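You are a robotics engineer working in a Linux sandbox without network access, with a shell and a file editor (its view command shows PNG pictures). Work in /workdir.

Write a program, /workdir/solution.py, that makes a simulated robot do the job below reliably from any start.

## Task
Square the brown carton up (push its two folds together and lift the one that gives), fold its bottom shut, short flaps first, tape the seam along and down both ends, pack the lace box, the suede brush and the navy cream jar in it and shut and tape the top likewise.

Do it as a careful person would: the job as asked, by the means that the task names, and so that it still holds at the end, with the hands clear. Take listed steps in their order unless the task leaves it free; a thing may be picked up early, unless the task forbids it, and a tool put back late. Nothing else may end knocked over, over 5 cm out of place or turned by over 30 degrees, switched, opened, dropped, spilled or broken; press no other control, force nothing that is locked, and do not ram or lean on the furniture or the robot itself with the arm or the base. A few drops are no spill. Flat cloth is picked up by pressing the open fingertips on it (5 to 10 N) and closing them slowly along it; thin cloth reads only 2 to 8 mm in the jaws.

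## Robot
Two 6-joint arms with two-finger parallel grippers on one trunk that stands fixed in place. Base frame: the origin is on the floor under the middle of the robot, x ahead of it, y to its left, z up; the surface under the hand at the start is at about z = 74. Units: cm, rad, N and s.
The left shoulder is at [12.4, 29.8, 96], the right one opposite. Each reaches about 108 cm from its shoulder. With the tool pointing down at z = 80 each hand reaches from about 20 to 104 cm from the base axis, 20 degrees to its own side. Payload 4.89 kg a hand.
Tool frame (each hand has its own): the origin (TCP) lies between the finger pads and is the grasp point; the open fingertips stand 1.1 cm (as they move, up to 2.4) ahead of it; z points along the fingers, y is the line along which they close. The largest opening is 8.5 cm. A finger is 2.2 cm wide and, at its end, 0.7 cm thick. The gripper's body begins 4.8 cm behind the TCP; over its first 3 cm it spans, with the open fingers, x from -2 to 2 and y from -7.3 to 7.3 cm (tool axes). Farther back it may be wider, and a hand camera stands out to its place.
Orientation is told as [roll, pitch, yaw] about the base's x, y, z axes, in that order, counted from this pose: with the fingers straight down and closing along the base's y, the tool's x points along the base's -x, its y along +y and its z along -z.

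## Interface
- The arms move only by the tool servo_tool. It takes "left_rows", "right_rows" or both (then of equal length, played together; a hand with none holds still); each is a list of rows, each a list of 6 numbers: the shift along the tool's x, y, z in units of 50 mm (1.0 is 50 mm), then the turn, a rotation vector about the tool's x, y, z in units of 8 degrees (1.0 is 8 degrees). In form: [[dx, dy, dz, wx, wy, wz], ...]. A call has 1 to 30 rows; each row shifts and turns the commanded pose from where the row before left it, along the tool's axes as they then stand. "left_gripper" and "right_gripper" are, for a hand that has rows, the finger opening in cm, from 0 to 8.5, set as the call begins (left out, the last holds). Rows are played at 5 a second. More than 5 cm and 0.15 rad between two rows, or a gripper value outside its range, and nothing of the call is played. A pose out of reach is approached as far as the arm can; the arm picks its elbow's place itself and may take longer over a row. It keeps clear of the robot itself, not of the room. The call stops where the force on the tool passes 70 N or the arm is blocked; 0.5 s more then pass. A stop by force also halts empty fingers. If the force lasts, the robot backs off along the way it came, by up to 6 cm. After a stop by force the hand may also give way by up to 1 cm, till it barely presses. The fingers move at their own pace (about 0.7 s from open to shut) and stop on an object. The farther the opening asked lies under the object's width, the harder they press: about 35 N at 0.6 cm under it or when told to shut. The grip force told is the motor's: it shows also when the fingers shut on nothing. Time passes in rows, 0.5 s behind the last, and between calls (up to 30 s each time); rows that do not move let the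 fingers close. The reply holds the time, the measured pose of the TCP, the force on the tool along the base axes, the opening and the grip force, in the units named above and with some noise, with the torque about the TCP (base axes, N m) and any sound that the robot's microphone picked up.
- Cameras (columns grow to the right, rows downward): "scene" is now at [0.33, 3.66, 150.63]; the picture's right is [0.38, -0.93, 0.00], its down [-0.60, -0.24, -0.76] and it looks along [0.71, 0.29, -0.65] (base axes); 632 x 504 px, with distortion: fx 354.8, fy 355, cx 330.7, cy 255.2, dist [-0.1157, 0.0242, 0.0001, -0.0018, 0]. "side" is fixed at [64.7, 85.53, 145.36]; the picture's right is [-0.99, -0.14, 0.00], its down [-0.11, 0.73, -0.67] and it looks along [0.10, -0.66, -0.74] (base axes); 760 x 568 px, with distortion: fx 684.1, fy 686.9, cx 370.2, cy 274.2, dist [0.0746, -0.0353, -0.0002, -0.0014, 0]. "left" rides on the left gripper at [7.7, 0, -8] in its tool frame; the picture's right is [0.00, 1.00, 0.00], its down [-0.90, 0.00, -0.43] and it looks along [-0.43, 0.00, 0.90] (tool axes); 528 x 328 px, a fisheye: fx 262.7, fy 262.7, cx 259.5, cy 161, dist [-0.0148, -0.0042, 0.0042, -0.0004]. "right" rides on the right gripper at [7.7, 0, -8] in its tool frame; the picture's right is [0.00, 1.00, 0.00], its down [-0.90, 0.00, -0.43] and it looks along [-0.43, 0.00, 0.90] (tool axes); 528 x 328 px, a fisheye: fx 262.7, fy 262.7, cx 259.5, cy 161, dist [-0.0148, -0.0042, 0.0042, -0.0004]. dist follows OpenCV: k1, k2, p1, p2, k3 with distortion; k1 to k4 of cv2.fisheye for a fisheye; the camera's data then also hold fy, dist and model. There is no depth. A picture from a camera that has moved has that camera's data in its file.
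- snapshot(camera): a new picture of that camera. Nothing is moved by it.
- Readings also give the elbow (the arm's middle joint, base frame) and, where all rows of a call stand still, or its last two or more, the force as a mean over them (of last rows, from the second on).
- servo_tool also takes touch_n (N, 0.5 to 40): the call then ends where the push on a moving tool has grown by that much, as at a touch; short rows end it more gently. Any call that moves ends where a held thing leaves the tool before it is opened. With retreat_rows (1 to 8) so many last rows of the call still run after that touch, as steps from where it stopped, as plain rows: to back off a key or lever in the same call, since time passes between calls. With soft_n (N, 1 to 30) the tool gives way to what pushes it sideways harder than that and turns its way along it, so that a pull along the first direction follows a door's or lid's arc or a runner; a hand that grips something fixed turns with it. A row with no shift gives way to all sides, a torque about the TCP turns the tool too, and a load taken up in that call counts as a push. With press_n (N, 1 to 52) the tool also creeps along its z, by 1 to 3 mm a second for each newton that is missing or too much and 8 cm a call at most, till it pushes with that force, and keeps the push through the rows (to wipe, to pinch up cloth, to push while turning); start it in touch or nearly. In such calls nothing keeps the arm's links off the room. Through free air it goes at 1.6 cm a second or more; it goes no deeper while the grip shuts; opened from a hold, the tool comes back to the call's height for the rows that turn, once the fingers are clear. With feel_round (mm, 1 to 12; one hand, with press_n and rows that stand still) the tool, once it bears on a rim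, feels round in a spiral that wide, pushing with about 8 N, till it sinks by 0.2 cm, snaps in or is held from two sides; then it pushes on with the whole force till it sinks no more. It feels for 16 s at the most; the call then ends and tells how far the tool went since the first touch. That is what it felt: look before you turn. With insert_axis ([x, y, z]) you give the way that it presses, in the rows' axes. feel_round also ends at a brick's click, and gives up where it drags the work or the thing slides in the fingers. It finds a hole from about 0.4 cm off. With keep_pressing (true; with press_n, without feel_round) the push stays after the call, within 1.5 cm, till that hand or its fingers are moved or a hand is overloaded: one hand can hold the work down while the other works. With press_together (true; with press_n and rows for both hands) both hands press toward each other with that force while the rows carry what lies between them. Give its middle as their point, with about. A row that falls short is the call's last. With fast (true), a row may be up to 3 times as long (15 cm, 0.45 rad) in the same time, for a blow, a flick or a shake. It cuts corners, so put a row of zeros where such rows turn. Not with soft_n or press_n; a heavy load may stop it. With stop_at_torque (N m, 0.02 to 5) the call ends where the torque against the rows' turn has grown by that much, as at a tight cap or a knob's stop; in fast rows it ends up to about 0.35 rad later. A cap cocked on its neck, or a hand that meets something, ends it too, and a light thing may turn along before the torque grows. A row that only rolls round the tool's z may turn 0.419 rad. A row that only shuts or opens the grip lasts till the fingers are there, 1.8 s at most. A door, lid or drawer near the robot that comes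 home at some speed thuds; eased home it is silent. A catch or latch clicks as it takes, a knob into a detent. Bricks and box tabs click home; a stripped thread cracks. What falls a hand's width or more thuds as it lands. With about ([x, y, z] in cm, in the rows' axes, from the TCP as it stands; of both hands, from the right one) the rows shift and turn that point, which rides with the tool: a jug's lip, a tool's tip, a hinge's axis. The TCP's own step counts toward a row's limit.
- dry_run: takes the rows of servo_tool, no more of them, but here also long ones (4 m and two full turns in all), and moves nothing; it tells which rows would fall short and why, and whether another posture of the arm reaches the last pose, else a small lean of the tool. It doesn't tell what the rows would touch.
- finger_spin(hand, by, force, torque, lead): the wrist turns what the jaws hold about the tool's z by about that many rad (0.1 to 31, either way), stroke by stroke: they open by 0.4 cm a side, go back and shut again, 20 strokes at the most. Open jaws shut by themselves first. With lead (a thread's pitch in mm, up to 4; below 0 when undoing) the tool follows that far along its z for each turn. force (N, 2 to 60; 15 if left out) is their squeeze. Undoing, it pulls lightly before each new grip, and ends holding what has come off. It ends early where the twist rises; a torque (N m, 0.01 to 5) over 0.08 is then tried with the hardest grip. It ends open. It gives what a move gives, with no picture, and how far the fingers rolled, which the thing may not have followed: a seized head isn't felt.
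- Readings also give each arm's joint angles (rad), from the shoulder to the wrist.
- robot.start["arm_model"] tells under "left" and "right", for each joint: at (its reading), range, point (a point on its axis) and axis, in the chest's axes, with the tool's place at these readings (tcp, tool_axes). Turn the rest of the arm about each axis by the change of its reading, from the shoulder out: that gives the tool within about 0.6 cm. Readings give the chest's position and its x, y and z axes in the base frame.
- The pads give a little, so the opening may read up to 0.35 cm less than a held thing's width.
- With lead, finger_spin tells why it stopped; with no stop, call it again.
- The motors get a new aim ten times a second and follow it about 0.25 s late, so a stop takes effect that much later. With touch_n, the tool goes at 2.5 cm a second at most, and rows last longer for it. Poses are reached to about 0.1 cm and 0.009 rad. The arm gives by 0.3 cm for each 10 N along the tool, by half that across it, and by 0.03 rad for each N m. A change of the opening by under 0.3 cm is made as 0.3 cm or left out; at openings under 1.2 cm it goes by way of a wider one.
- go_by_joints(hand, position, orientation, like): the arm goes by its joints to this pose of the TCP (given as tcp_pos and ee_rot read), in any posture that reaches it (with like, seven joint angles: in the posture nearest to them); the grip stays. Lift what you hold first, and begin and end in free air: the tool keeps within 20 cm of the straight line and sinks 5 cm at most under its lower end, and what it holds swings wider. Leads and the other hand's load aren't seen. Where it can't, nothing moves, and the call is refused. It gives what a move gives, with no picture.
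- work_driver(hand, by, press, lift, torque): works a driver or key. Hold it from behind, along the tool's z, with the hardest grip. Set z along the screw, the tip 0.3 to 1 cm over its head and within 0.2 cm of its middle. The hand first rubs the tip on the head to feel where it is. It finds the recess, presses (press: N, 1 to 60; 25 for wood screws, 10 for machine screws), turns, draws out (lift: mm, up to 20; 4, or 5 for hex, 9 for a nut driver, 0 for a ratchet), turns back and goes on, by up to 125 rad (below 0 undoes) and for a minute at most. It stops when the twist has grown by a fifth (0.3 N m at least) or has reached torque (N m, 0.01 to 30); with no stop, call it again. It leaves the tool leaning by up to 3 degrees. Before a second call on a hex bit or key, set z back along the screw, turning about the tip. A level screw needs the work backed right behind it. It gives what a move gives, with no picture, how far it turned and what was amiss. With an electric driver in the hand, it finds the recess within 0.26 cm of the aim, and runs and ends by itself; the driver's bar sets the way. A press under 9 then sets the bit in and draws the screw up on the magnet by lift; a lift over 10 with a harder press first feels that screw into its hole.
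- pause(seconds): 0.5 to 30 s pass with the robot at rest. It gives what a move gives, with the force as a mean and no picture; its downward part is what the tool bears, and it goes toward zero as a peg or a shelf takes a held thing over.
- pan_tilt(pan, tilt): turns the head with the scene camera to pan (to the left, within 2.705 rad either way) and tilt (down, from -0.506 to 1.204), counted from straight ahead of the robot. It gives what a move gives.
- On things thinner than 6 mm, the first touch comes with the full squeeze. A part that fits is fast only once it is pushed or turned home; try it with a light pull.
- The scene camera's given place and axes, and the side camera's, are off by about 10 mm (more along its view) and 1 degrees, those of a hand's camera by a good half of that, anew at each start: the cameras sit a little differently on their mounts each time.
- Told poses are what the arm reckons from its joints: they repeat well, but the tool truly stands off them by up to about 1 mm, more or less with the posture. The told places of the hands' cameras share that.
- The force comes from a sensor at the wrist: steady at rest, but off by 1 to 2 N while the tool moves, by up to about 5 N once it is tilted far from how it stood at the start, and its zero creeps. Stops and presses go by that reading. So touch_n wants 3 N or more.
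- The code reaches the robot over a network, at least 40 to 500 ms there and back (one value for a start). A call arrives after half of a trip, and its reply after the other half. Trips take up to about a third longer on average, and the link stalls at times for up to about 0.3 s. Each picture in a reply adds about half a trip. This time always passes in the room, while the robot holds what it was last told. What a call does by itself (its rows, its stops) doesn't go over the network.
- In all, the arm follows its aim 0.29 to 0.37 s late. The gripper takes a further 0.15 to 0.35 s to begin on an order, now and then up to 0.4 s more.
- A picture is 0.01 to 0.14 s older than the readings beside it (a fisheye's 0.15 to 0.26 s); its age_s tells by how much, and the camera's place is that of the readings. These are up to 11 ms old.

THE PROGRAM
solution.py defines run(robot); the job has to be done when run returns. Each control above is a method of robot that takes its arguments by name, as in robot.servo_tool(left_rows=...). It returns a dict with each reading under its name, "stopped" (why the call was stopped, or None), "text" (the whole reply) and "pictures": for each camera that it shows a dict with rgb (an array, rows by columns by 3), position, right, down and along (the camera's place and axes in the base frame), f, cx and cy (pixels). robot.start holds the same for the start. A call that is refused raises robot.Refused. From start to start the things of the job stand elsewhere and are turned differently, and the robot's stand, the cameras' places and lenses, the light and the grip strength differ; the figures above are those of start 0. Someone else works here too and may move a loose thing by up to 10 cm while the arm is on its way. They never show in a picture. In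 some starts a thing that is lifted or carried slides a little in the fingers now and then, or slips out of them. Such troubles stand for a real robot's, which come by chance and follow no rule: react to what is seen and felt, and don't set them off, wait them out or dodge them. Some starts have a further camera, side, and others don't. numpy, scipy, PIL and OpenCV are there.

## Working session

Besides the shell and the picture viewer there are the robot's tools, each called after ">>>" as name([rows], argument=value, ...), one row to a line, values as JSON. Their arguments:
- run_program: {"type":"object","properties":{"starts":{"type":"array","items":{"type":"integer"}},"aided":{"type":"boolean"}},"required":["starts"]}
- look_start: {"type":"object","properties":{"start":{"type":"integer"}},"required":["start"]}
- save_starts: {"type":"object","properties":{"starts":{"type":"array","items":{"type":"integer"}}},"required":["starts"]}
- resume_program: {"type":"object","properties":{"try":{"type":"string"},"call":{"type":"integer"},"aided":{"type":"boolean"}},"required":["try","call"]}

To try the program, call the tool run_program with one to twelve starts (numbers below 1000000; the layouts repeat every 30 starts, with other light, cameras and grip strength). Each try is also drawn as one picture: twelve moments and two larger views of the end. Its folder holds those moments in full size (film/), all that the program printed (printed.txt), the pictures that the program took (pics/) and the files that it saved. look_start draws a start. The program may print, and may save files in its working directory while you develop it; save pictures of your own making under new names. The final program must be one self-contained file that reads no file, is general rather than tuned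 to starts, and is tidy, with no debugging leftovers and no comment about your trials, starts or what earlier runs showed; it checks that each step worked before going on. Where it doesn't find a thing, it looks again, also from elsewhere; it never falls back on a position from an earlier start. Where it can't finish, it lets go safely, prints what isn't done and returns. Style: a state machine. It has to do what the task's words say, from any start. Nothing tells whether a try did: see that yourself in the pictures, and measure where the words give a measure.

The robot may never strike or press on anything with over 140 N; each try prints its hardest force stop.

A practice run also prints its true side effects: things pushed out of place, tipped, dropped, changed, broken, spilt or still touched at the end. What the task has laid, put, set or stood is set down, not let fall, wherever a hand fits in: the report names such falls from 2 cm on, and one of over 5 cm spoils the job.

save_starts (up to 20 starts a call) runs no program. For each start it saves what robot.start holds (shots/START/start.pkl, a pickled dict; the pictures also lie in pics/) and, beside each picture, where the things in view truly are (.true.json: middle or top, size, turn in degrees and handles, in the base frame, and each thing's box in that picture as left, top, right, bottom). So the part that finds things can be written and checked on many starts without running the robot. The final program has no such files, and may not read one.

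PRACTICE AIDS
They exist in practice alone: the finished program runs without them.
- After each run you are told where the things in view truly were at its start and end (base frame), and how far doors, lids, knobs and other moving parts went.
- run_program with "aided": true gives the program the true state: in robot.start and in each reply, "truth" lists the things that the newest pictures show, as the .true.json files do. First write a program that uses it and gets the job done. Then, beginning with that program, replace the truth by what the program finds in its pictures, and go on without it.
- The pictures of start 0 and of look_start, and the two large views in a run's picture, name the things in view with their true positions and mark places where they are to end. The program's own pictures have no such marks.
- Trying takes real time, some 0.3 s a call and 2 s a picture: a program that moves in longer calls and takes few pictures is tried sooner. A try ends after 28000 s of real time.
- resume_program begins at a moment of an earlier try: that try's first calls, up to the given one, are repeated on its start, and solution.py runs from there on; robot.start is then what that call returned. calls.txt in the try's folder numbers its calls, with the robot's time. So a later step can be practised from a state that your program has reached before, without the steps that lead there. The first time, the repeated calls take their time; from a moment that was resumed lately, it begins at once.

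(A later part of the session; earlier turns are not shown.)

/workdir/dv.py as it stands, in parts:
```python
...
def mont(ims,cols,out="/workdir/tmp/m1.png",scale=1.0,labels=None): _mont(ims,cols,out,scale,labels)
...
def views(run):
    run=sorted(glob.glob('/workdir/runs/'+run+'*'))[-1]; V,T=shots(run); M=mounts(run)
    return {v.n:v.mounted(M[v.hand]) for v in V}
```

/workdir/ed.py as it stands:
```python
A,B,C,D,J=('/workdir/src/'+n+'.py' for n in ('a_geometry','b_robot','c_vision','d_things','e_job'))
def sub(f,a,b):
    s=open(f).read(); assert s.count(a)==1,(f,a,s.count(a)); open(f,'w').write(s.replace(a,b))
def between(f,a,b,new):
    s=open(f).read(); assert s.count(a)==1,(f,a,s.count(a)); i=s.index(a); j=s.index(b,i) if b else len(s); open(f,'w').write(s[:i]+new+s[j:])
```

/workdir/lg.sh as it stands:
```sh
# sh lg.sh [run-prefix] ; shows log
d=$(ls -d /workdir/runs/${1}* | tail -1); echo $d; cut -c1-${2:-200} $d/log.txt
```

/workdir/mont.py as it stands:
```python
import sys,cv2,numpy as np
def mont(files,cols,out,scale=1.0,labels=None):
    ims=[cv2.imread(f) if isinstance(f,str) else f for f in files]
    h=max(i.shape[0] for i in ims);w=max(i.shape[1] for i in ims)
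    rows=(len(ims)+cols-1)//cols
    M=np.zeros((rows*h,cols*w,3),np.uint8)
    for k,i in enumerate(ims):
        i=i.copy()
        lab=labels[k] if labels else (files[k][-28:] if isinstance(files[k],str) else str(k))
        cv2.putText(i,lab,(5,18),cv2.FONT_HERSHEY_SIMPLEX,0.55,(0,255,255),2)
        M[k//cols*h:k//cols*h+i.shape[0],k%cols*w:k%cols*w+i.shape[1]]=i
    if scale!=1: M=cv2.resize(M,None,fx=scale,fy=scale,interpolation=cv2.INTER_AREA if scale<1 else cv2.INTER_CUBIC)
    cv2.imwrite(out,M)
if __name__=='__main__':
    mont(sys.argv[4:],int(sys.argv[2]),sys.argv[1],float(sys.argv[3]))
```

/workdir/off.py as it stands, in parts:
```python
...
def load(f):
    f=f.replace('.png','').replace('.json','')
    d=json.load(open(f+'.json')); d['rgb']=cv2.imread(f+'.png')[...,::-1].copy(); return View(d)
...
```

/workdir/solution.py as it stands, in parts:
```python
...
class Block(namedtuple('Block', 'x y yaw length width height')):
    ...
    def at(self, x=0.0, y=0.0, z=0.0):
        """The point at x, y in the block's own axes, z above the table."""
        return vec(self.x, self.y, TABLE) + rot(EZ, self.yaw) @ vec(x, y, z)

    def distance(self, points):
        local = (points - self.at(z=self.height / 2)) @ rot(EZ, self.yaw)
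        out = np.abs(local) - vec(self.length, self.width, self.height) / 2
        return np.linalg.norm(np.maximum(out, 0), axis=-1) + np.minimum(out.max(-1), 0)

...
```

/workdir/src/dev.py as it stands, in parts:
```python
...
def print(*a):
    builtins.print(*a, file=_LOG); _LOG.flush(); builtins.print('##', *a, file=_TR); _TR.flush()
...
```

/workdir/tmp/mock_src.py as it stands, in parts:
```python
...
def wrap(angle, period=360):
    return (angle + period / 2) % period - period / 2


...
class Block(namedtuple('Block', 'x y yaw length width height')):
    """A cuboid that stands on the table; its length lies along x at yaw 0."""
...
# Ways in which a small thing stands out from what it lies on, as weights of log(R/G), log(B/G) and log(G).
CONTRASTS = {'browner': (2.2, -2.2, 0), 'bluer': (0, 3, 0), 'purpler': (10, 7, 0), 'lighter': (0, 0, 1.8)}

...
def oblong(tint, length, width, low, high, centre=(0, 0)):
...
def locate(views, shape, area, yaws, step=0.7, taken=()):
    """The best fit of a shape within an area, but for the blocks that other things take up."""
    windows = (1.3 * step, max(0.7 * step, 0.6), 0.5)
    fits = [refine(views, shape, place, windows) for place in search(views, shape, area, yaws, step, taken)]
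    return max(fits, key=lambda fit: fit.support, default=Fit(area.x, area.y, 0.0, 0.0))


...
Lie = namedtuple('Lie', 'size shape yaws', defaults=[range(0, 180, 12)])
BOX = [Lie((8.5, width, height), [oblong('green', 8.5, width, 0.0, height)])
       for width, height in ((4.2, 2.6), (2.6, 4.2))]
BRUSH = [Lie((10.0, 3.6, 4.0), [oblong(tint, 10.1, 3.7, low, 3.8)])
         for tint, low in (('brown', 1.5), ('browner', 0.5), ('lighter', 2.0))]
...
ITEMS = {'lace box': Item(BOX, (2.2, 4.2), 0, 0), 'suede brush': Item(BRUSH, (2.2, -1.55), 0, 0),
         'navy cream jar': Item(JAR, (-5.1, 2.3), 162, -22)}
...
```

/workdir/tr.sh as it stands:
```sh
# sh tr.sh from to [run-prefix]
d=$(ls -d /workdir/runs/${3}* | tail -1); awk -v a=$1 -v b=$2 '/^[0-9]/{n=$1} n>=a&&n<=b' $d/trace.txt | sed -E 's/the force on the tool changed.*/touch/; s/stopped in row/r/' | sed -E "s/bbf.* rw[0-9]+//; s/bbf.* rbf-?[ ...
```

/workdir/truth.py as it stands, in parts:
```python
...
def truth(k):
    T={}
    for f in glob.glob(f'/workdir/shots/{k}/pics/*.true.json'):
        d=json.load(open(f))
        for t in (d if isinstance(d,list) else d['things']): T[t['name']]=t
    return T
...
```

```bash
cd /workdir; sh lg.sh "" 150; sh tr.sh 240 400 | grep -E "PIC|STOP|heard|##" | cut -c1-200
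```

```text
/workdir/runs/046_start7
[240 t635 cpu0] pack top open (79.3,22.3,0.0) 
pack: test drop of lace box
[255 t688 cpu4] pack top open (79.6,22.3,0.4) -0 0 bbf90 btf1 bw88 fbf90 ftf1 lbf90 ltf0 lw92 rbf90 rtf-0 rw92
[271 t746 cpu8] pack top open (79.7,22.3,0.4) -0 0 bbf90 btf1 bw88 fbf90 ftf1 lbf90 ltf0 lw92 rbf90 rtf-0 rw92
[288 t799 cpu11] pack top open (79.6,22.3,0.4) -0 0 bbf90 btf1 bw88 fbf90 ftf1 lbf90 ltf0 lw92 rbf90 rtf-0 rw92
pack: test drop of suede brush
[302 t840 cpu12] pack top open (79.6,22.3,0.5) -0 0 bbf90 btf1 bw88 fbf90 ftf1 lbf90 ltf0 lw92 rbf90 rtf-0 rw92
[321 t887 cpu16] pack top open (79.6,22.3,0.4) -0 0 bbf90 btf1 bw88 fbf90 ftf1 lbf90 ltf0 lw92 rbf90 rtf-0 rw92
[340 t930 cpu21] pack top open (79.6,22.3,0.4) -0 0 bbf90 btf1 bw88 fbf90 ftf1 lbf90 ltf0 lw92 rbf90 rtf-0 rw92
[362 t978 cpu24] pack top open (79.6,22.3,0.5) -0 0 bbf90 btf1 bw88 fbf90 ftf1 lbf90 ltf0 lw92 rbf90 rtf-0 rw92
[382 t1022 cpu28] pack top open (79.6,22.3,0.5) -0 0 bbf90 btf1 bw88 fbf90 ftf1 lbf90 ltf0 lw92 rbf90 rtf-0 rw92
pack: the lace box is not found
[400 t1050 cpu33] pack top open (79.5,22.3,0.8) -0 0 bbf90 btf1 bw88 fbf90 ftf1 lbf90 ltf0 lw92 rbf90 rtf-0 rw92
pack: the lace box is not found
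[420 t1082 cpu38] pack top open (79.5,22.3,0.7) -0 0 bbf90 btf1 bw88 fbf90 ftf1 lbf90 ltf0 lw92 rbf90 rtf-0 rw92
pack: the lace box is not found
[442 t1126 cpu46] pack top open (79.5,22.3,0.7) -0 0 bbf90 btf1 bw88 fbf90 ftf1 lbf90 ltf0 lw92 rbf90 rtf-0 rw92
pack: the lace box is not found
[464 t1170 cpu53] pack top open (79.5,22.2,0.7) -0 0 bbf90 btf1 bw88 fbf90 ftf1 lbf90 ltf0 lw92 rbf90 rtf-0 rw92
pack: the lace box stays as it lies in the carton
[474 t1191 cpu56] pack top open (79.5,22.2,0.7) -0 0 bbf90 btf1 bw88 fbf90 ftf1 lbf90 ltf0 lw92 rbf90 rtf-0 rw92
pack: test drop of navy cream jar
[488 t1239 cpu61] pack top open (79.5,22.2,0.7) -0 0 bbf90 btf1 bw88 fbf90 ftf1 lbf90 ltf0 lw92 rbf90 rtf-0 rw92
[505 t1292 cpu71] pack top open (79.1,22.2,1.8) -0 0 bbf90 btf1 bw88 fbf90 ftf1 lbf90 ltf0 lw92 rbf90 rtf-0 rw92
[522 t1345 cpu74] pack top open (79.1,22.2,1.8) -0 0 bbf90 btf1 bw88 fbf90 ftf1 lbf90 ltf0 lw92 rbf90 rtf-0 rw92
pack: the suede brush stays as it lies in the carton
[526 t1351 cpu78] pack top open (79.1,22.1,1.7) -0 0 bbf90 btf1 bw88 fbf90 ftf1 lbf90 ltf0 lw92 rbf90 rtf-0 rw92
[528 t1355 cpu80] short_flaps top open (79.1,22.2,1.8) -0 0 bbf90 btf1 bw88 fbf90 ftf1 lbf90 ltf0 lw92 rbf90 rtf-0 rw92
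[528 t1355] end -0 0 bbf90 btf1 bw88 fbf90 ftf1 lbf90 ltf0 lw92 rbf90 rtf-0 rw92
243  PIC left  box(93.8,37.6,75.3)-89/0 inside(79.5,21.9,74.8)-89/ brush(75.8,-6.1,76.1)30/0 jar(98.4,25.9,76.1)51/0
245  PIC left  box(93.8,37.6,75.3)-89/0 brush(75.8,-6.1,76.1)30/0 jar(98.4,25.9,76.1)51/0 gun(95.3,60.7,76.9)1/0
248 pick:1085> PIC left  box(93.8,37.6,75.3)-89/0 brush(75.8,-6.1,76.1)30/0 jar(98.4,25.9,76.1)51/0 gun(95.3,60.7,76.9)1/0
254 t685 pack:1455>_drop_put:1630 7 L(79.8,27.5,100.4) F(-0.9,-0.1,1.0) o7.5  heard: thud
## pack: test drop of lace box
## [255 t688 cpu4] pack top open (79.6,22.3,0.4) -0 0 
257  PIC left -0 0  box(79.5,27.6,76.1)-148/0 inside(79.5,21.9,74.8)-89/ brush(75.8,-6.1,76.1)30/0 jar(98.4,25.9,76.1)51/0
259  PIC left -0 0  box(79.5,27.6,76.1)-148/0 inside(79.5,21.9,74.8)-89/ brush(75.8,-6.1,76.1)30/0 jar(98.4,25.9,76.1)51/0
262 pick:1085> PIC left -0 0  box(79.5,27.6,76.1)-148/0 inside(79.5,21.9,74.8)-89/ brush(75.8,-6.1,76.1)30/0 jar(98.4,25.9,76.1)51/0
269 t743 relocate:1016>_drop_put:1633>put:1106 15 L(93.9,38.0,76.8) F(-0.3,0.0,-0.4) o4.1 STOP r 14 (left hand): touch
## [271 t746 cpu8] pack top open (79.7,22.3,0.4) -0 0 
274  PIC left -0 0  box(93.9,38.0,75.3)90/0 inside(79.5,22.0,74.8)-89/ brush(75.8,-6.1,76.1)30/0 jar(98.4,25.9,76.1)51/0
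276  PIC left -0 0  box(93.9,38.0,75.3)90/0 brush(75.8,-6.1,76.1)30/0 jar(98.4,25.9,76.1)51/0 gun(95.3,60.7,76.9)1/0
278 pick:1085> PIC left -0 0  box(93.9,38.0,75.3)90/0 brush(75.8,-6.1,76.1)30/0 jar(98.4,25.9,76.1)51/0 gun(95.3,60.7,76.9)1/0
285 t793 pack:1455>_drop_put:1633>put:1106 16 L(81.9,26.5,77.5) F(-0.1,0.5,1.5) o4.1 STOP r 15 (left hand): touch
## [288 t799 cpu11] pack top open (79.6,22.3,0.4) -0 0 
290  PIC left -0 0  box(82.0,26.5,76.0)0/0 inside(79.5,22.0,74.8)-89/ brush(75.8,-6.1,76.1)30/0 jar(98.4,25.9,76.1)51/0
292  PIC left -0 0  box(82.0,26.5,76.0)0/0 brush(75.8,-6.1,76.1)30/0 jar(98.4,25.9,76.1)51/0
295 pick:1085> PIC left -0 0  box(82.0,26.5,76.0)0/0 brush(75.8,-6.1,76.1)30/0 jar(98.4,25.9,76.1)51/0
301 t838 pack:1455>_drop_put:1630 7 L(81.8,19.9,101.1) F(-0.5,0.3,0.9) o7.5  heard: thud, thud
## pack: test drop of suede brush
## [302 t840 cpu12] pack top open (79.6,22.3,0.5) -0 0 
304  PIC left -0 0  box(81.7,24.6,76.7)-26/95 inside(79.5,21.9,74.8)-89/ brush(80.9,14.6,76.5)1/82 jar(98.4,25.9,76.1)51/0
306  PIC left -0 0  box(81.7,24.6,76.7)-26/95 inside(79.5,21.9,74.8)-89/ brush(80.9,14.6,76.5)1/82 jar(98.4,25.9,76.1)51/0
## [321 t887 cpu16] pack top open (79.6,22.3,0.4) -0 0 
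323  PIC left -0 0  box(81.6,24.6,76.7)-25/95 inside(79.5,21.9,74.8)-89/ brush(80.9,14.6,76.5)1/82 jar(98.4,25.9,76.1)51/0
325  PIC left -0 0  box(81.6,24.6,76.7)-25/95 inside(79.5,21.9,74.8)-89/ brush(80.9,14.6,76.5)1/82 jar(98.4,25.9,76.1)51/0
## [340 t930 cpu21] pack top open (79.6,22.3,0.4) -0 0 
342  PIC left -0 0  box(81.5,24.3,76.7)-23/95 inside(79.5,21.9,74.8)-89/ brush(80.9,14.6,76.5)1/82 jar(98.4,25.9,76.1)51/0
344  PIC left -0 0  box(81.5,24.3,76.7)-23/95 inside(79.5,21.9,74.8)-89/ brush(80.9,14.6,76.5)1/82 jar(98.4,25.9,76.1)51/0
## [362 t978 cpu24] pack top open (79.6,22.3,0.5) -0 0 
364  PIC left -0 0  box(81.5,24.3,76.7)-23/95 inside(79.5,21.9,74.8)-89/ brush(80.9,14.6,76.5)1/82 jar(98.4,25.9,76.1)51/0
366  PIC left -0 0  box(81.5,24.3,76.7)-23/95 inside(79.5,21.9,74.8)-89/ brush(80.9,14.6,76.5)1/82 jar(98.4,25.9,76.1)51/0
## [382 t1022 cpu28] pack top open (79.6,22.3,0.5) -0 0 
384  PIC left -0 0  box(80.1,21.1,75.9)-24/177 inside(79.4,21.9,74.8)-89/ brush(80.9,14.6,76.5)1/82 jar(98.4,25.9,76.1)51/0
386  PIC left -0 0  box(80.1,21.1,75.9)-24/177 inside(79.4,21.9,74.8)-89/ brush(80.9,14.6,76.5)1/82 jar(98.4,25.9,76.1)51/0
388  PIC left -0 0  box(80.1,21.1,75.9)-24/177 inside(79.4,21.9,74.8)-89/ brush(80.9,14.6,76.5)1/82 jar(98.4,25.9,76.1)51/0
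390  PIC left -0 0  box(80.1,21.1,75.9)-24/177 inside(79.4,21.9,74.8)-89/ brush(80.9,14.6,76.5)1/82 jar(98.4,25.9,76.1)51/0
392  PIC left -0 0  box(80.1,21.1,75.9)-24/177 inside(79.4,21.9,74.8)-89/ brush(80.9,14.6,76.5)1/82 jar(98.4,25.9,76.1)51/0
394  PIC left -0 0  box(80.1,21.1,75.9)-24/177 inside(79.4,21.9,74.8)-89/ brush(80.9,14.6,76.5)1/82 jar(98.4,25.9,76.1)51/0
396  PIC left -0 0  box(80.1,21.1,75.9)-24/177 inside(79.4,21.9,74.8)-89/ brush(80.9,14.6,76.5)1/82 jar(98.4,25.9,76.1)51/0
398  PIC left -0 0  box(80.1,21.1,75.9)-24/177 brush(80.9,14.6,76.5)1/82 jar(98.4,25.9,76.1)51/0 gun(95.3,60.7,76.9)1/0
400  PIC left -0 0  box(80.1,21.1,75.9)-24/177 brush(80.9,14.6,76.5)1/82 jar(98.4,25.9,76.1)51/0 gun(95.3,60.7,76.9)1/0
## pack: the lace box is not found
## [400 t1050 cpu33] pack top open (79.5,22.3,0.8) -0 0 
```

```bash
cd /workdir; sh tr.sh 307 321 | cut -c1-170; echo; sh tr.sh 366 382 | cut -c1-150; echo; sh tr.sh 487 528 | grep -v "press:" | cut -c1-190
cat > tmp/v1.py <<'E'
exec(open('/workdir/dv.py').read())
V=views('046'); ns=[259,306,344,386,388,490,492,509,524]
ims=[np.ascontiguousarray(V[min(V,key=lambda k:abs(k-n))].rgb[:240,110:410,::-1]) for n in ns]
mont(ims,3,scale=1.7,labels=[str(n) for n in ns])
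E
python3 tmp/v1.py
```

```text
307 t855 pack:1459>pull:1054>T 3 L(81.9,24.3,100.4) F(-1.1,0.3,0.6) o0.0 
308 t862 pack:1459>pull:1055 30 L(81.9,24.3,85.7) F(-0.1,0.1,0.3) o0.0 
309 t865 pack:1459>pull:1055 7 L(81.8,24.3,82.3) F(-0.5,0.2,0.0) o0.0 
310 t866 pack:1459>pull:1056 4 L(81.8,24.3,82.6) F(-0.6,-0.1,0.2) o0.0 
311 t868 pack:1459>pull:1057>press:269 4 L(81.8,24.3,82.4) F(-0.1,0.0,0.1) o0.0 
312 t870 pack:1459>pull:1057>press:269 4 L(81.8,24.3,82.2) F(-0.6,0.3,0.5) o0.0 
313 t872 pack:1459>pull:1057>press:269 4 L(81.8,24.3,82.1) F(-0.1,-0.8,-0.5) o0.0 
314 t873 pack:1459>pull:1057>press:269 4 L(81.8,24.3,81.8) F(-1.2,-0.2,1.3) o0.0 
315 t875 pack:1459>pull:1057>press:269 4 L(81.8,24.3,81.7) F(-0.5,0.1,1.2) o0.0 
316 t877 pack:1459>pull:1057>press:269 4 L(81.8,24.2,81.5) F(-0.5,-0.1,0.7) o0.0 
317 t879 pack:1459>pull:1057>press:269 4 L(81.8,24.2,81.4) F(0.0,-0.2,0.5) o0.0 
318 t880 pack:1459>pull:1057>press:269 4 L(81.8,24.2,81.4) F(-0.7,0.2,4.0) o0.0 
319 t882 pack:1459>pull:1058 4 L(82.2,25.7,81.7) F(2.6,-2.4,8.9) o0.0 
320 t885 pack:1459>pull:1060 10 L(82.1,25.8,100.5) F(-0.6,0.8,0.5) o0.0 
321 t887 pack:1459>pull:1061>grip:252 1 L(82.1,25.8,100.5) F(-0.4,0.8,0.6) o8.5 
## [321 t887 cpu16] pack top open (79.6,22.3,0.4) -0 0 

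366  PIC left -0 0  box(81.5,24.3,76.7)-23/95 inside(79.5,21.9,74.8)-89/ brush(80.9,14.6,76.5)1/82 jar(98.4,25.9,76.1)51/0
367 t988 pack:1459>pull:1054>T 3 L(81.7,23.9,100.4) F(0.0,0.1,0.5) o0.0 
368 t995 pack:1459>pull:1055 30 L(81.7,23.8,85.8) F(-0.5,-0.2,0.9) o0.0 
369 t997 pack:1459>pull:1055 7 L(81.8,23.9,82.4) F(0.1,0.2,0.4) o0.0 
370 t999 pack:1459>pull:1056 4 L(81.8,23.9,82.7) F(0.4,0.0,0.0) o0.0 
371 t1001 pack:1459>pull:1057>press:269 4 L(81.8,23.9,82.5) F(0.1,-0.5,1.0) o0.0 
372 t1003 pack:1459>pull:1057>press:269 4 L(81.7,23.9,82.3) F(-0.6,-0.1,0.7) o0.0 
373 t1004 pack:1459>pull:1057>press:269 4 L(81.7,23.9,82.2) F(-1.0,0.1,0.2) o0.0 
374 t1006 pack:1459>pull:1057>press:269 4 L(81.7,23.9,82.0) F(-0.4,-0.2,0.6) o0.0 
375 t1008 pack:1459>pull:1057>press:269 4 L(81.7,23.9,81.8) F(-0.3,0.0,1.1) o0.0 
376 t1010 pack:1459>pull:1057>press:269 4 L(81.8,23.9,81.7) F(-0.4,-0.1,0.3) o0.0 
377 t1012 pack:1459>pull:1057>press:269 4 L(81.7,23.9,81.5) F(0.0,0.3,1.0) o0.0 
378 t1013 pack:1459>pull:1057>press:269 4 L(81.7,23.9,81.4) F(-0.3,0.3,0.6) o0.0 
379 t1015 pack:1459>pull:1057>press:269 4 L(81.7,23.8,81.3) F(-0.2,0.2,3.6) o0.0 
380 t1017 pack:1459>pull:1058 6 L(82.4,26.9,81.6) F(2.2,-0.4,5.6) o0.0 
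381 t1020 pack:1459>pull:1060 10 L(82.3,26.9,100.5) F(0.1,-0.1,0.9) o0.0 
382 t1022 pack:1459>pull:1061>grip:252 1 L(82.3,26.9,100.5) F(-0.1,-0.2,0.9) o8.5 
## [382 t1022 cpu28] pack top open (79.6,22.3,0.5) -0 0 

487 t1238 pack:1455>_drop_put:1630 7 L(74.8,24.5,101.3) F(-0.1,0.1,0.5) o7.5  heard: thud
488 t1239 pack:1455>_drop_put:1630>grip:252 1 L(74.8,24.5,101.3) F(0.0,0.4,0.7) o1.0 
## pack: test drop of navy cream jar
## [488 t1239 cpu61] pack top open (79.5,22.2,0.7) -0 0 
489 t1242 sight_carton:831>look:822>T 4 L(74.8,23.9,111.0) F(-0.1,0.2,0.1) o8.5 
490  PIC left -0 0  box(83.5,19.2,76.0)-53/176 inside(79.0,21.8,74.8)-88/ brush(80.8,13.3,76.5)-16/90 jar(73.0,26.8,77.1)-178/89
491 t1246 look_into_carton:862>look:822>T 3 L(74.7,24.6,104.0) F(0.1,-0.3,0.9) o8.5 
492  PIC left -0 0  box(83.5,19.2,76.0)-53/176 inside(79.0,21.8,74.8)-88/ brush(80.8,13.3,76.5)-16/90 jar(73.0,26.8,77.1)-178/89
493 t1261 pack:1459>pull:1054>T 30 L(75.2,25.7,100.5) F(0.5,0.7,0.4) o0.0 
494 t1265 pack:1459>pull:1054>T 15 L(74.0,26.3,100.5) F(0.5,0.7,0.2) o0.0 
495 t1272 pack:1459>pull:1055 30 L(73.9,26.4,85.6) F(0.5,1.1,0.5) o0.0 
496 t1274 pack:1459>pull:1055 7 L(73.8,26.5,82.2) F(0.2,1.6,0.1) o0.0 
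497 t1276 pack:1459>pull:1056 4 L(73.8,26.4,82.5) F(0.6,1.4,1.2) o0.0 
503 t1287 pack:1459>pull:1058 6 L(75.3,23.9,81.5) F(-0.1,0.6,0.9) o0.0 
504 t1290 pack:1459>pull:1060 10 L(75.3,23.9,100.4) F(0.1,0.6,0.0) o0.0 
505 t1292 pack:1459>pull:1061>grip:252 1 L(75.3,23.8,100.4) F(-0.2,0.4,-0.2) o8.5 
## [505 t1292 cpu71] pack top open (79.1,22.2,1.8) -0 0 
506 t1294 sight_carton:831>look:822>T 7 L(74.4,20.3,111.0) F(0.3,0.2,0.4) o8.5 
507  PIC left -0 0  box(83.5,19.2,76.0)-53/176 inside(79.0,21.8,74.8)-88/ brush(80.8,13.3,76.5)-16/90 jar(73.6,26.3,77.1)-10/90
508 t1298 look_into_carton:862>look:822>T 3 L(74.7,19.7,104.0) F(-0.1,-0.7,1.7) o8.5 
509  PIC left -0 0  box(83.5,19.2,76.0)-53/176 inside(79.0,21.8,74.8)-88/ brush(80.8,13.3,76.5)-16/90 jar(73.6,26.3,77.1)-10/90
510 t1306 pack:1452>pick:1084>T 30 L(74.8,24.1,100.3) F(-0.5,0.9,0.8) o5.9 
511 t1311 pack:1452>pick:1084>T 17 L(73.6,26.6,99.3) F(0.2,0.8,0.3) o5.9 
512 pick:1085> PIC left -0 0  box(83.5,19.2,76.0)-53/176 inside(79.0,21.8,74.8)-88/ brush(80.8,13.3,76.5)-16/90 jar(73.6,26.3,77.1)-10/90
513 t1318 pack:1452>pick:1087 30 L(73.7,26.5,84.7) F(0.1,0.3,0.2) o5.9 
514 t1322 pack:1452>pick:1087 13 L(73.7,26.5,78.4) F(-0.1,1.0,0.5) o5.9 
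515 t1323 pack:1452>pick:1092>grip:252 1 L(73.7,26.5,78.4) F(-0.2,0.7,1.2) o4.3 
516 t1327 pack:1452>pick:1100 14 L(73.7,26.5,99.4) F(0.0,0.8,-1.1) o4.3 
517 t1328 _drop_put:1633>put:1105>T 2 L(73.9,24.3,99.2) F(-0.1,1.1,-0.9) o4.3 
518 t1335 pack:1455>_drop_put:1633>put:1106 30 L(73.9,24.4,84.3) F(-0.1,1.2,-0.8) o4.3 
519 t1339 pack:1455>_drop_put:1633>put:1106 15 L(74.1,24.3,78.3) F(-0.1,1.1,0.2) o4.3 STOP r 14 (left hand): touch
520 t1340 _drop_put:1633>put:1110>grip:252 1 L(74.1,24.3,78.3) F(-0.4,1.1,-0.6) o5.4 
521 t1344 pack:1455>_drop_put:1633>put:1111 11 L(73.8,24.3,99.2) F(0.0,0.6,-0.6) o5.4 
522 t1345 pack:1458>grip:252 1 L(73.8,24.3,99.2) F(-0.1,1.1,-0.4) o8.5 
## [522 t1345 cpu74] pack top open (79.1,22.2,1.8) -0 0 
523 t1348 sight_carton:831>look:822>T 6 L(74.3,23.8,111.0) F(0.4,0.2,0.2) o8.5 
524  PIC left -0 0  box(83.5,19.2,76.0)-53/176 inside(79.0,21.8,74.8)-88/ brush(80.8,13.3,76.5)-16/90 jar(74.4,24.1,76.9)-38/85
525 t1351 look_into_carton:862>look:822>T 3 L(74.7,24.6,104.0) F(-0.4,0.0,0.0) o8.5 
526  PIC left -0 0  box(83.5,19.2,76.0)-53/176 inside(79.0,21.8,74.8)-88/ brush(80.8,13.3,76.5)-16/90 jar(74.4,24.1,76.9)-38/85
## pack: the suede brush stays as it lies in the carton
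## [526 t1351 cpu78] pack top open (79.1,22.1,1.7) -0 0 
527 t1355 sight_carton:831>look:822>T 3 L(74.3,23.7,111.0) F(-0.1,-0.1,0.0) o8.5 
528  PIC left -0 0  box(83.5,19.2,76.0)-53/176 inside(79.0,21.8,74.8)-88/ brush(80.8,13.3,76.5)-16/90 jar(74.4,24.1,76.9)-38/85
## [528 t1355 cpu80] short_flaps top open (79.1,22.2,1.8) -0 0 
## [528 t1355] end -0 0 
```

View /workdir/tmp/m1.png

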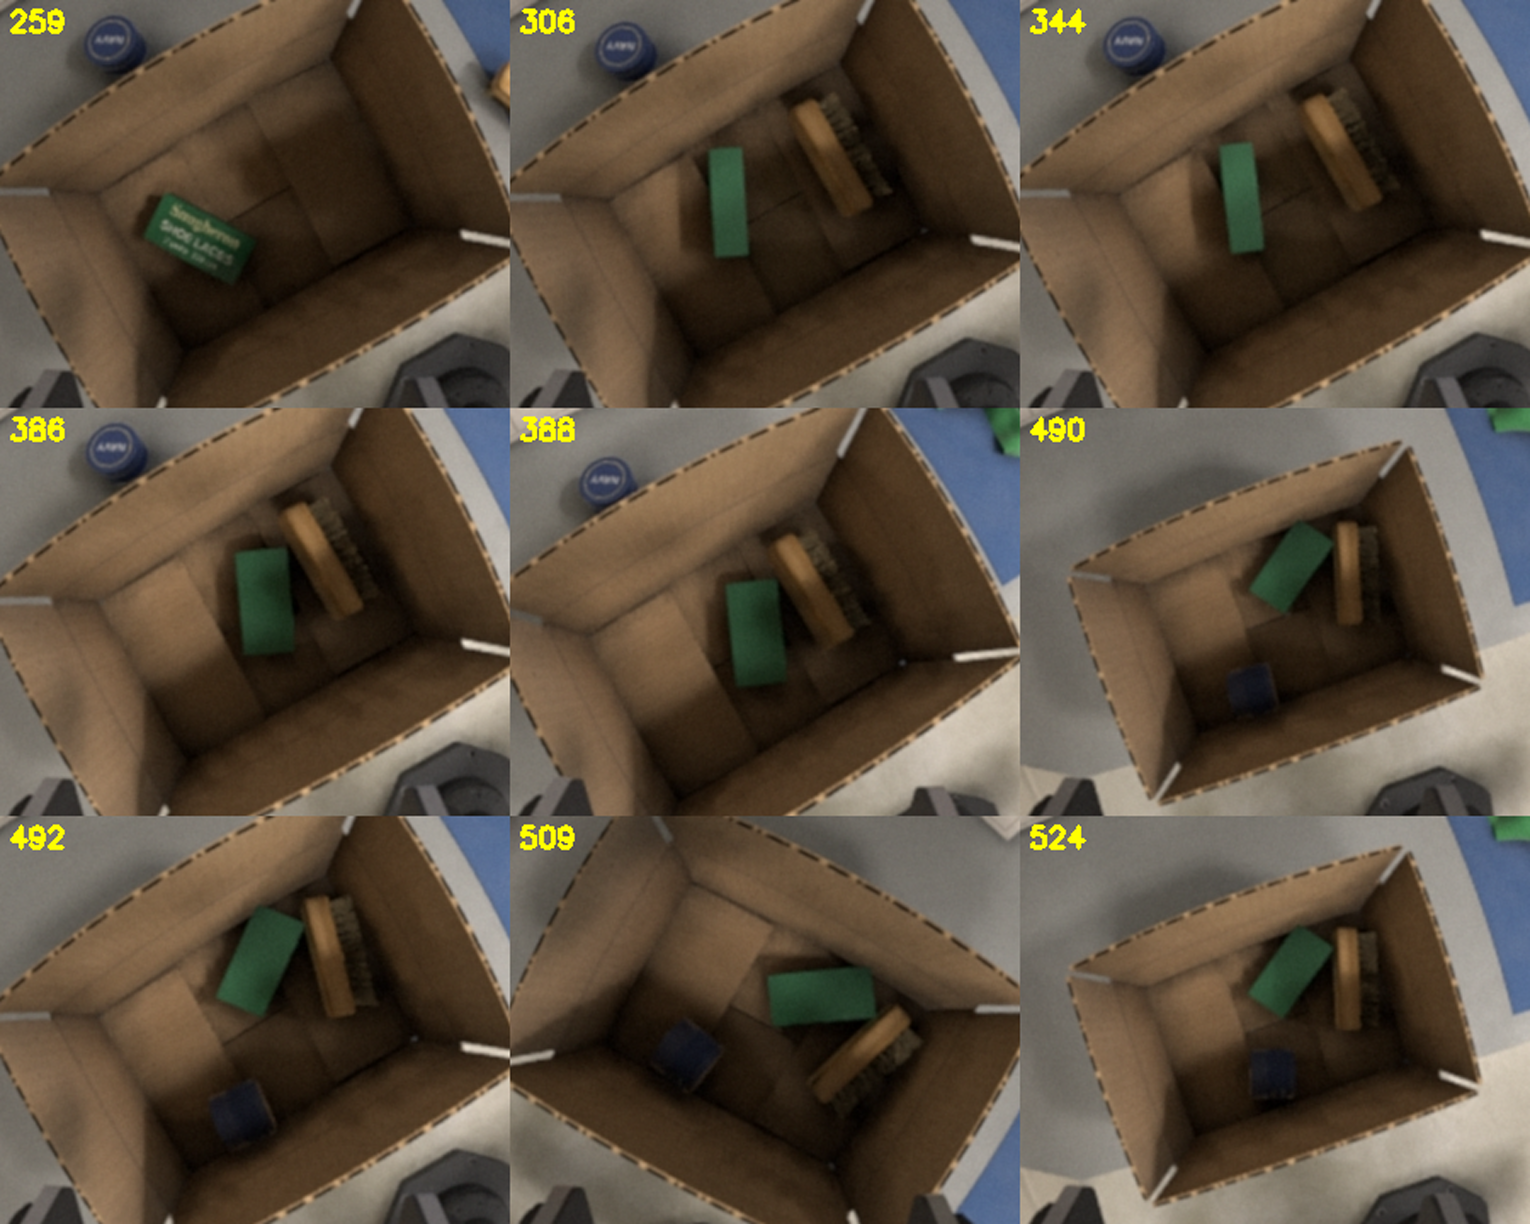

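```bash
cd /workdir; python3 - <<'E'
from ed import *
sub(C,"""CONTRASTS = {'browner': (2.2, -2.2, 0), 'bluer': (0, 3, 0), 'purpler': (10, 7, 0), 'lighter': (0, 0, 1.8)}""","""CONTRASTS = {'browner': (2.2, -2.2, 0), 'bluer': (0, 3, 0), 'purpler': (10, 7, 0), 'greener': (-1.5, -0.7, 0),
             'lighter': (0, 0, 1.8)}""")
between(D,"BOX = [Lie","BRUSH = [Lie","""BOX = [Lie((8.5, width, height), [oblong(tint, 8.5, width, 0.0, height)])
       for tint, width, height in (('green', 4.2, 2.6), ('greener', 4.2, 2.6), ('greener', 2.6, 4.2))]
""")
E
cat > tmp/odd3.py <<'E'
exec(open('/workdir/dv.py').read())
V=views('046')
for n,name in [(259,'lace box'),(290,'lace box'),(306,'lace box'),(344,'lace box'),(386,'lace box'),(388,'lace box'),(524,'lace box'),(306,'suede brush'),(388,'suede brush'),(524,'suede brush'),(509,'suede brush'),(492,'navy cream jar'),(509,'navy cream jar'),(524,'navy cream jar')]:
        v=V[n]; t=v.truth[name]; c=t['centre']; out=[]; t0=time.time()
        taken=[Block(*o['centre'][:2],o['yaw'],*ITEMS[k].lies[0].size) for k,o in v.truth.items() if k in ITEMS and k!=name]
        for lie in ITEMS[name].lies:
            f=locate([v],lie.shape,Block(79.5,22.2,0,17.6,24.6,0),lie.yaws,taken=taken)
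            out.append('%s %.2f d%.1f y%.0f'%(lie.shape[0].tint[:7],f.support,math.dist(f[:2],c[:2]),wrap(f.yaw-t['yaw'],180)))
        print(n,name[-3:],'z%.1f'%(c[2]-74),' | '.join(out))
import pickle
for k in (321,340): print(pickle.load(open('/workdir/runs/046_start7/job_%d.pkl'%k,'rb'))[1]['things'])
E
python3 tmp/odd3.py; tail -3 runs/033_start5/calls.txt | cut -c1-150
```

```text
259 box z2.1 green 1.00 d0.2 y0 | greener 1.00 d0.2 y-0 | greener 0.77 d0.8 y-2
290 box z2.0 green 1.00 d0.0 y0 | greener 0.91 d0.1 y0 | greener 0.68 d0.7 y-1
306 box z2.7 green 0.41 d0.2 y14 | greener 0.41 d0.3 y13 | greener 1.00 d0.1 y1
344 box z2.7 green 0.45 d0.9 y0 | greener 0.45 d0.6 y2 | greener 1.00 d0.0 y0
386 box z1.9 green 1.00 d0.1 y-0 | greener 1.00 d0.0 y-0 | greener 0.68 d1.0 y-2
388 box z1.9 green 1.00 d0.1 y-0 | greener 1.00 d0.1 y-2 | greener 0.68 d0.9 y-2
524 box z2.0 green 1.00 d0.1 y-1 | greener 0.91 d0.3 y-3 | greener 0.68 d0.9 y0
306 ush z2.5 brown 0.00 d6.6 y-26 | browner 0.00 d1.0 y-1 | lighter 0.62 d0.2 y6
388 ush z2.5 brown 0.00 d10.4 y-25 | browner 0.00 d1.1 y-7 | lighter 0.75 d0.1 y-7
524 ush z2.5 brown 0.42 d4.8 y-40 | browner 0.38 d7.3 y88 | lighter 0.88 d0.0 y-2
509 ush z2.5 brown 0.33 d7.2 y-41 | browner 0.00 d10.7 y52 | lighter 0.83 d0.1 y-2
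492 jar z3.1 navy 0.00 d0.5 y-2 | bluer 1.00 d0.1 y-8 | purpler 0.88 d0.2 y-10 | bluer 1.00 d0.1 y-42 | purpler 0.90 d0.1 y-59
509 jar z3.1 navy 0.00 d0.5 y13 | bluer 1.00 d0.3 y-89 | purpler 0.81 d0.4 y-89 | bluer 0.90 d0.2 y10 | purpler 0.70 d0.2 y45
524 jar z2.9 navy 0.00 d0.3 y38 | bluer 0.88 d0.3 y-66 | purpler 0.88 d0.3 y-65 | bluer 0.90 d0.4 y54 | purpler 0.70 d0.4 y10
{'lace box': ('Block', (np.float64(82.03361988017184), np.float64(26.038359555561946), np.float64(154.64040854930272), 8.5, 2.6, 4.2)), 'suede brush': ('Block', (np.float64(81.81), np.float64(19.88), np.float64(30.51105345479462), 10.0, 3.6, 4.0)), 'navy cream jar': ('Block', (np.float64(98.4983392033507), np.float64(25.858594515164064), np.float64(-0.00015022174882592203), 4.8, 4.8, 4.2)), 'tape gun': ('Block', (np.float64(95.34394131037108), np.float64(60.6532644111831), np.float64(0.40698535737270986), 30.7, 12.5, 5.8))}
{'lace box': ('Block', (np.float64(82.00797597763086), np.float64(25.990563446568675), np.float64(155.05919424504114), 8.5, 2.6, 4.2)), 'suede brush': ('Block', (np.float64(81.81), np.float64(19.88), np.float64(30.51105345479462), 10.0, 3.6, 4.0)), 'navy cream jar': ('Block', (np.float64(98.4983392033507), np.float64(25.858594515164064), np.float64(-0.00015022174882592203), 4.8, 4.8, 4.2)), 'tape gun': ('Block', (np.float64(95.34394131037108), np.float64(60.6532644111831), np.float64(0.40698535737270986), 30.7, 12.5, 5.8))}
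126 270.2 s servo_tool
127 271.8 s servo_tool
128 273.2 s servo_tool
```

```bash
cd /workdir; cat > tmp/fp.py <<'E'
exec(open('/workdir/dv.py').read())
from collections import defaultdict
R=defaultdict(list)
for r in ('046','044','032'):
    V=views(r)
    for n,v in V.items():
        if 'brown carton inside' not in v.truth: continue
        t=v.truth['brown carton inside']; c=Block(t['top'][0],t['top'][1]+0.3,t['yaw']+90,17.6,24.6,18.9)
        if abs(t['top'][2]-74.8)>0.3 or math.dist(v.position[:2],c[:2])>7 or v.position[2]<108 or (r=='046' and 390<n<470): continue
        pos={k:Block(*o['centre'][:2],o['yaw'],*ITEMS[k].lies[0].size) for k,o in v.truth.items() if k in ITEMS}
        for i,name in enumerate(ITEMS):
            there=name in pos and c.distance(pos[name].at(z=5))<0
            fs=[locate([v],lie.shape,c,lie.yaws,taken=[pos[k] for k in list(ITEMS)[:i] if k in pos]) for lie in ITEMS[name].lies]
            j=int(np.argmax([f.support-0.1*(k>0) for k,f in enumerate(fs)]))
            R[name,there].append('%.2f/%d'%(fs[j].support,j)+('!' if there and math.dist(fs[j][:2],pos[name][:2])>0.7 else ''))
for k,v in R.items(): print(k,*v)
E
python3 tmp/fp.py > tmp/fp.txt 2>&1 &
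echo 'def run(robot):
    robot.pause(seconds=1)' > solution.py
```

```text
(no output)
```

>>> resume_program(try="033_start5", call=84)

```text
start 5: the program ran to its end; ended at 196 s after 1 calls; force stops 0; side effects: none; picture: runs/047_start5/film.png
truly, at the start (base frame, cm): brown carton middle [76.7, 35.5, 74.2], turned -62.0 degrees; lace box middle [100.8, 3.9, 75.3], turned 35.0 degrees; brown carton inside top [72.8, 33.4, 82.8], turned -62.0 degrees; suede brush middle [89.1, 6.2, 76.0], turned 18.0 degrees; navy cream jar middle [72.8, -0.7, 76.1], turned -126.0 degrees; brown carton left bottom flap middle [67.1, 34.4, 74.9], turned to 0.0 degrees (shut 90.0, open 0.0); brown carton front bottom flap middle [68.4, 31.1, 74.2], turned to 0.0 degrees (shut 90.0, open 0.0); brown carton left wall middle [75.1, 38.6, 74.9], turned to 2.0 degrees (shut 90.0, open 0.0); brown carton back bottom flap middle [76.3, 16.1, 75.2], turned to 0.0 degrees (shut 90.0, open 0.0); brown carton right bottom flap middle [78.3, 13.2, 74.5], turned to -0.0 degrees (shut 90.0, open 0.0); brown carton left top flap middle [83.1, 42.8, 74.9], turned to 0.0 degrees (shut 90.0, open 0.0); polishing cloth middle [86.1, -20.9, 76.1], its own corners [[80.2, -13.9, 74.2], [78.0, -23.5, 74.2], [93.2, -21.1, 74.2], [91.5, -9.6, 74.3]], 30% lying open; brown carton front top flap middle [85.1, 39.9, 74.2], turned to 0.0 degrees (shut 90.0, open 0.0)
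truly, at the end (base frame, cm): lace box middle [100.8, 3.9, 75.3], turned 35.0 degrees; brown carton inside top [72.8, 33.4, 82.8], turned -62.0 degrees; suede brush middle [89.2, 6.2, 76.0], turned 18.0 degrees; navy cream jar middle [69.2, 2.5, 76.4], turned 164.0 degrees; brown carton right bottom flap middle [78.3, 13.2, 74.5], turned to -0.0 degrees (shut 90.0, open 0.0); brown carton back wall middle [84.6, 20.5, 75.2], turned to 178.0 degrees (shut 90.0, open 0.0); brown carton back bottom flap middle [76.3, 16.1, 75.2], turned to 0.0 degrees (shut 90.0, open 0.0); brown carton right top flap middle [94.2, 21.5, 74.5], turned to -0.0 degrees (shut 90.0, open 0.0); brown carton back top flap middle [93.0, 24.8, 75.2], turned to 0.0 degrees (shut 90.0, open 0.0); polishing cloth middle [86.1, -20.9, 76.1], its own corners [[80.2, -13.9, 74.2], [78.0, -23.5, 74.2], [93.2, -21.1, 74.2], [91.5, -9.6, 74.3]], 30% lying open; shiny stud middle [115.3, -8.7, 90.8], turned -90.0 degrees; football boot middle [113.3, -19.0, 82.0], turned -90.0 degrees; brown carton front bottom flap middle [68.4, 31.1, 74.2], turned to 0.0 degrees (shut 90.0, open 0.0); brown carton front top flap middle [85.1, 39.9, 74.2], turned to 0.0 degrees (shut 90.0, open 0.0); brown carton left wall middle [75.1, 38.6, 74.9], turned to 2.0 degrees (shut 90.0, open 0.0); leaflet middle [117.3, 31.0, 87.3], turned -90.0 degrees
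truly, parts that move: brown carton left bottom flap turns from 90 (shut) to 0 (open) degrees: 0 at the start, 0 to 0 on the way, 0 at the end; brown carton front bottom flap turns from 90 (shut) to 0 (open) degrees: 0 at the start, 0 to 0 on the way, 0 at the end; brown carton left wall turns from 90 (shut) to 0 (open) degrees: 2 at the start, 2 to 2 on the way, 2 at the end; brown carton back bottom flap turns from 90 (shut) to 0 (open) degrees: 0 at the start, 0 to 0 on the way, 0 at the end; brown carton right bottom flap turns from 90 (shut) to 0 (open) degrees: -0 at the start, -0 to -0 on the way, -0 at the end; brown carton left top flap turns from 90 (shut) to 0 (open) degrees: 0 at the start, 0 to 0 on the way, 0 at the end; brown carton front top flap turns from 90 (shut) to 0 (open) degrees: 0 at the start, 0 to 0 on the way, 0 at the end; brown carton back wall turns from 90 (shut) to 0 (open) degrees: 178 at the start, 178 to 178 on the way, 178 at the end
```

```bash
cd /workdir; cat tmp/fp.txt; grep -n -E "slipped|left the" runs/033_start5/log.txt runs/033_start5/trace.txt | cut -c1-220
```

```text
('lace box', np.False_) 0.00/0 0.00/0 0.00/0 0.00/0 0.00/0 0.00/0 0.00/0 0.00/0 0.00/0
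('suede brush', np.False_) 0.00/0 0.29/2 0.29/2 0.00/0 0.29/2 0.00/0 0.00/0 0.00/0 0.00/0 0.00/0 0.00/0 0.00/0 0.33/2
('navy cream jar', np.False_) 0.00/0 0.00/0 0.00/0 0.00/0 0.00/0 0.40/4 0.50/2 0.62/2 0.50/2 0.00/0 0.35/4 0.50/2 0.56/2 0.55/4 0.00/0 0.44/2 0.55/4 0.44/2 0.00/0 0.00/0 0.38/2 0.00/0 0.38/2
('lace box', np.True_) 1.00/0 1.00/0 1.00/0 1.00/2 1.00/2 1.00/2 1.00/2 1.00/2 1.00/2 1.00/2 1.00/2 0.95/0 1.00/0 1.00/0 1.00/0 1.00/0 1.00/0 1.00/0 0.95/0 1.00/0 1.00/0 1.00/0 0.95/0 1.00/0 1.00/0 1.00/0 0.91/0 0.95/0 0.64/2! 0.00/0! 0.00/0!
('suede brush', np.True_) 0.67/2 0.71/2 0.67/2 0.62/2 0.62/2 0.62/2 0.58/2 0.62/2 0.62/2 0.58/2 0.67/2 0.62/2 0.62/2 0.67/2 0.71/2 0.83/2 0.79/2 0.79/2 0.88/2 0.83/2 0.83/2 1.00/2 1.00/2 1.00/2 1.00/2 0.50/0! 0.50/0!
('navy cream jar', np.True_) 1.00/1 1.00/1 1.00/1 1.00/1 0.95/3 0.95/3 0.88/1 0.90/3 0.95/3 0.90/3 0.90/3 0.85/3 1.00/3 1.00/3 1.00/3 0.38/1! 0.00/0!
runs/033_start5/log.txt:9:   TROUBLE the navy cream jar has slipped out of the fingers 48 (70.0,5.2,97.0)
runs/033_start5/trace.txt:56:48 t125  13 L(70.0,5.2,97.0) F(0.2,-0.2,-1.1) o3.8 STOP stopped in row 7 (left hand): the held thing left the tool; the comman heard: thud stopped in row 7 (left hand): the held thing left th
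runs/033_start5/trace.txt:57:##    TROUBLE the navy cream jar has slipped out of the fingers 48 (70.0,5.2,97.0)
```

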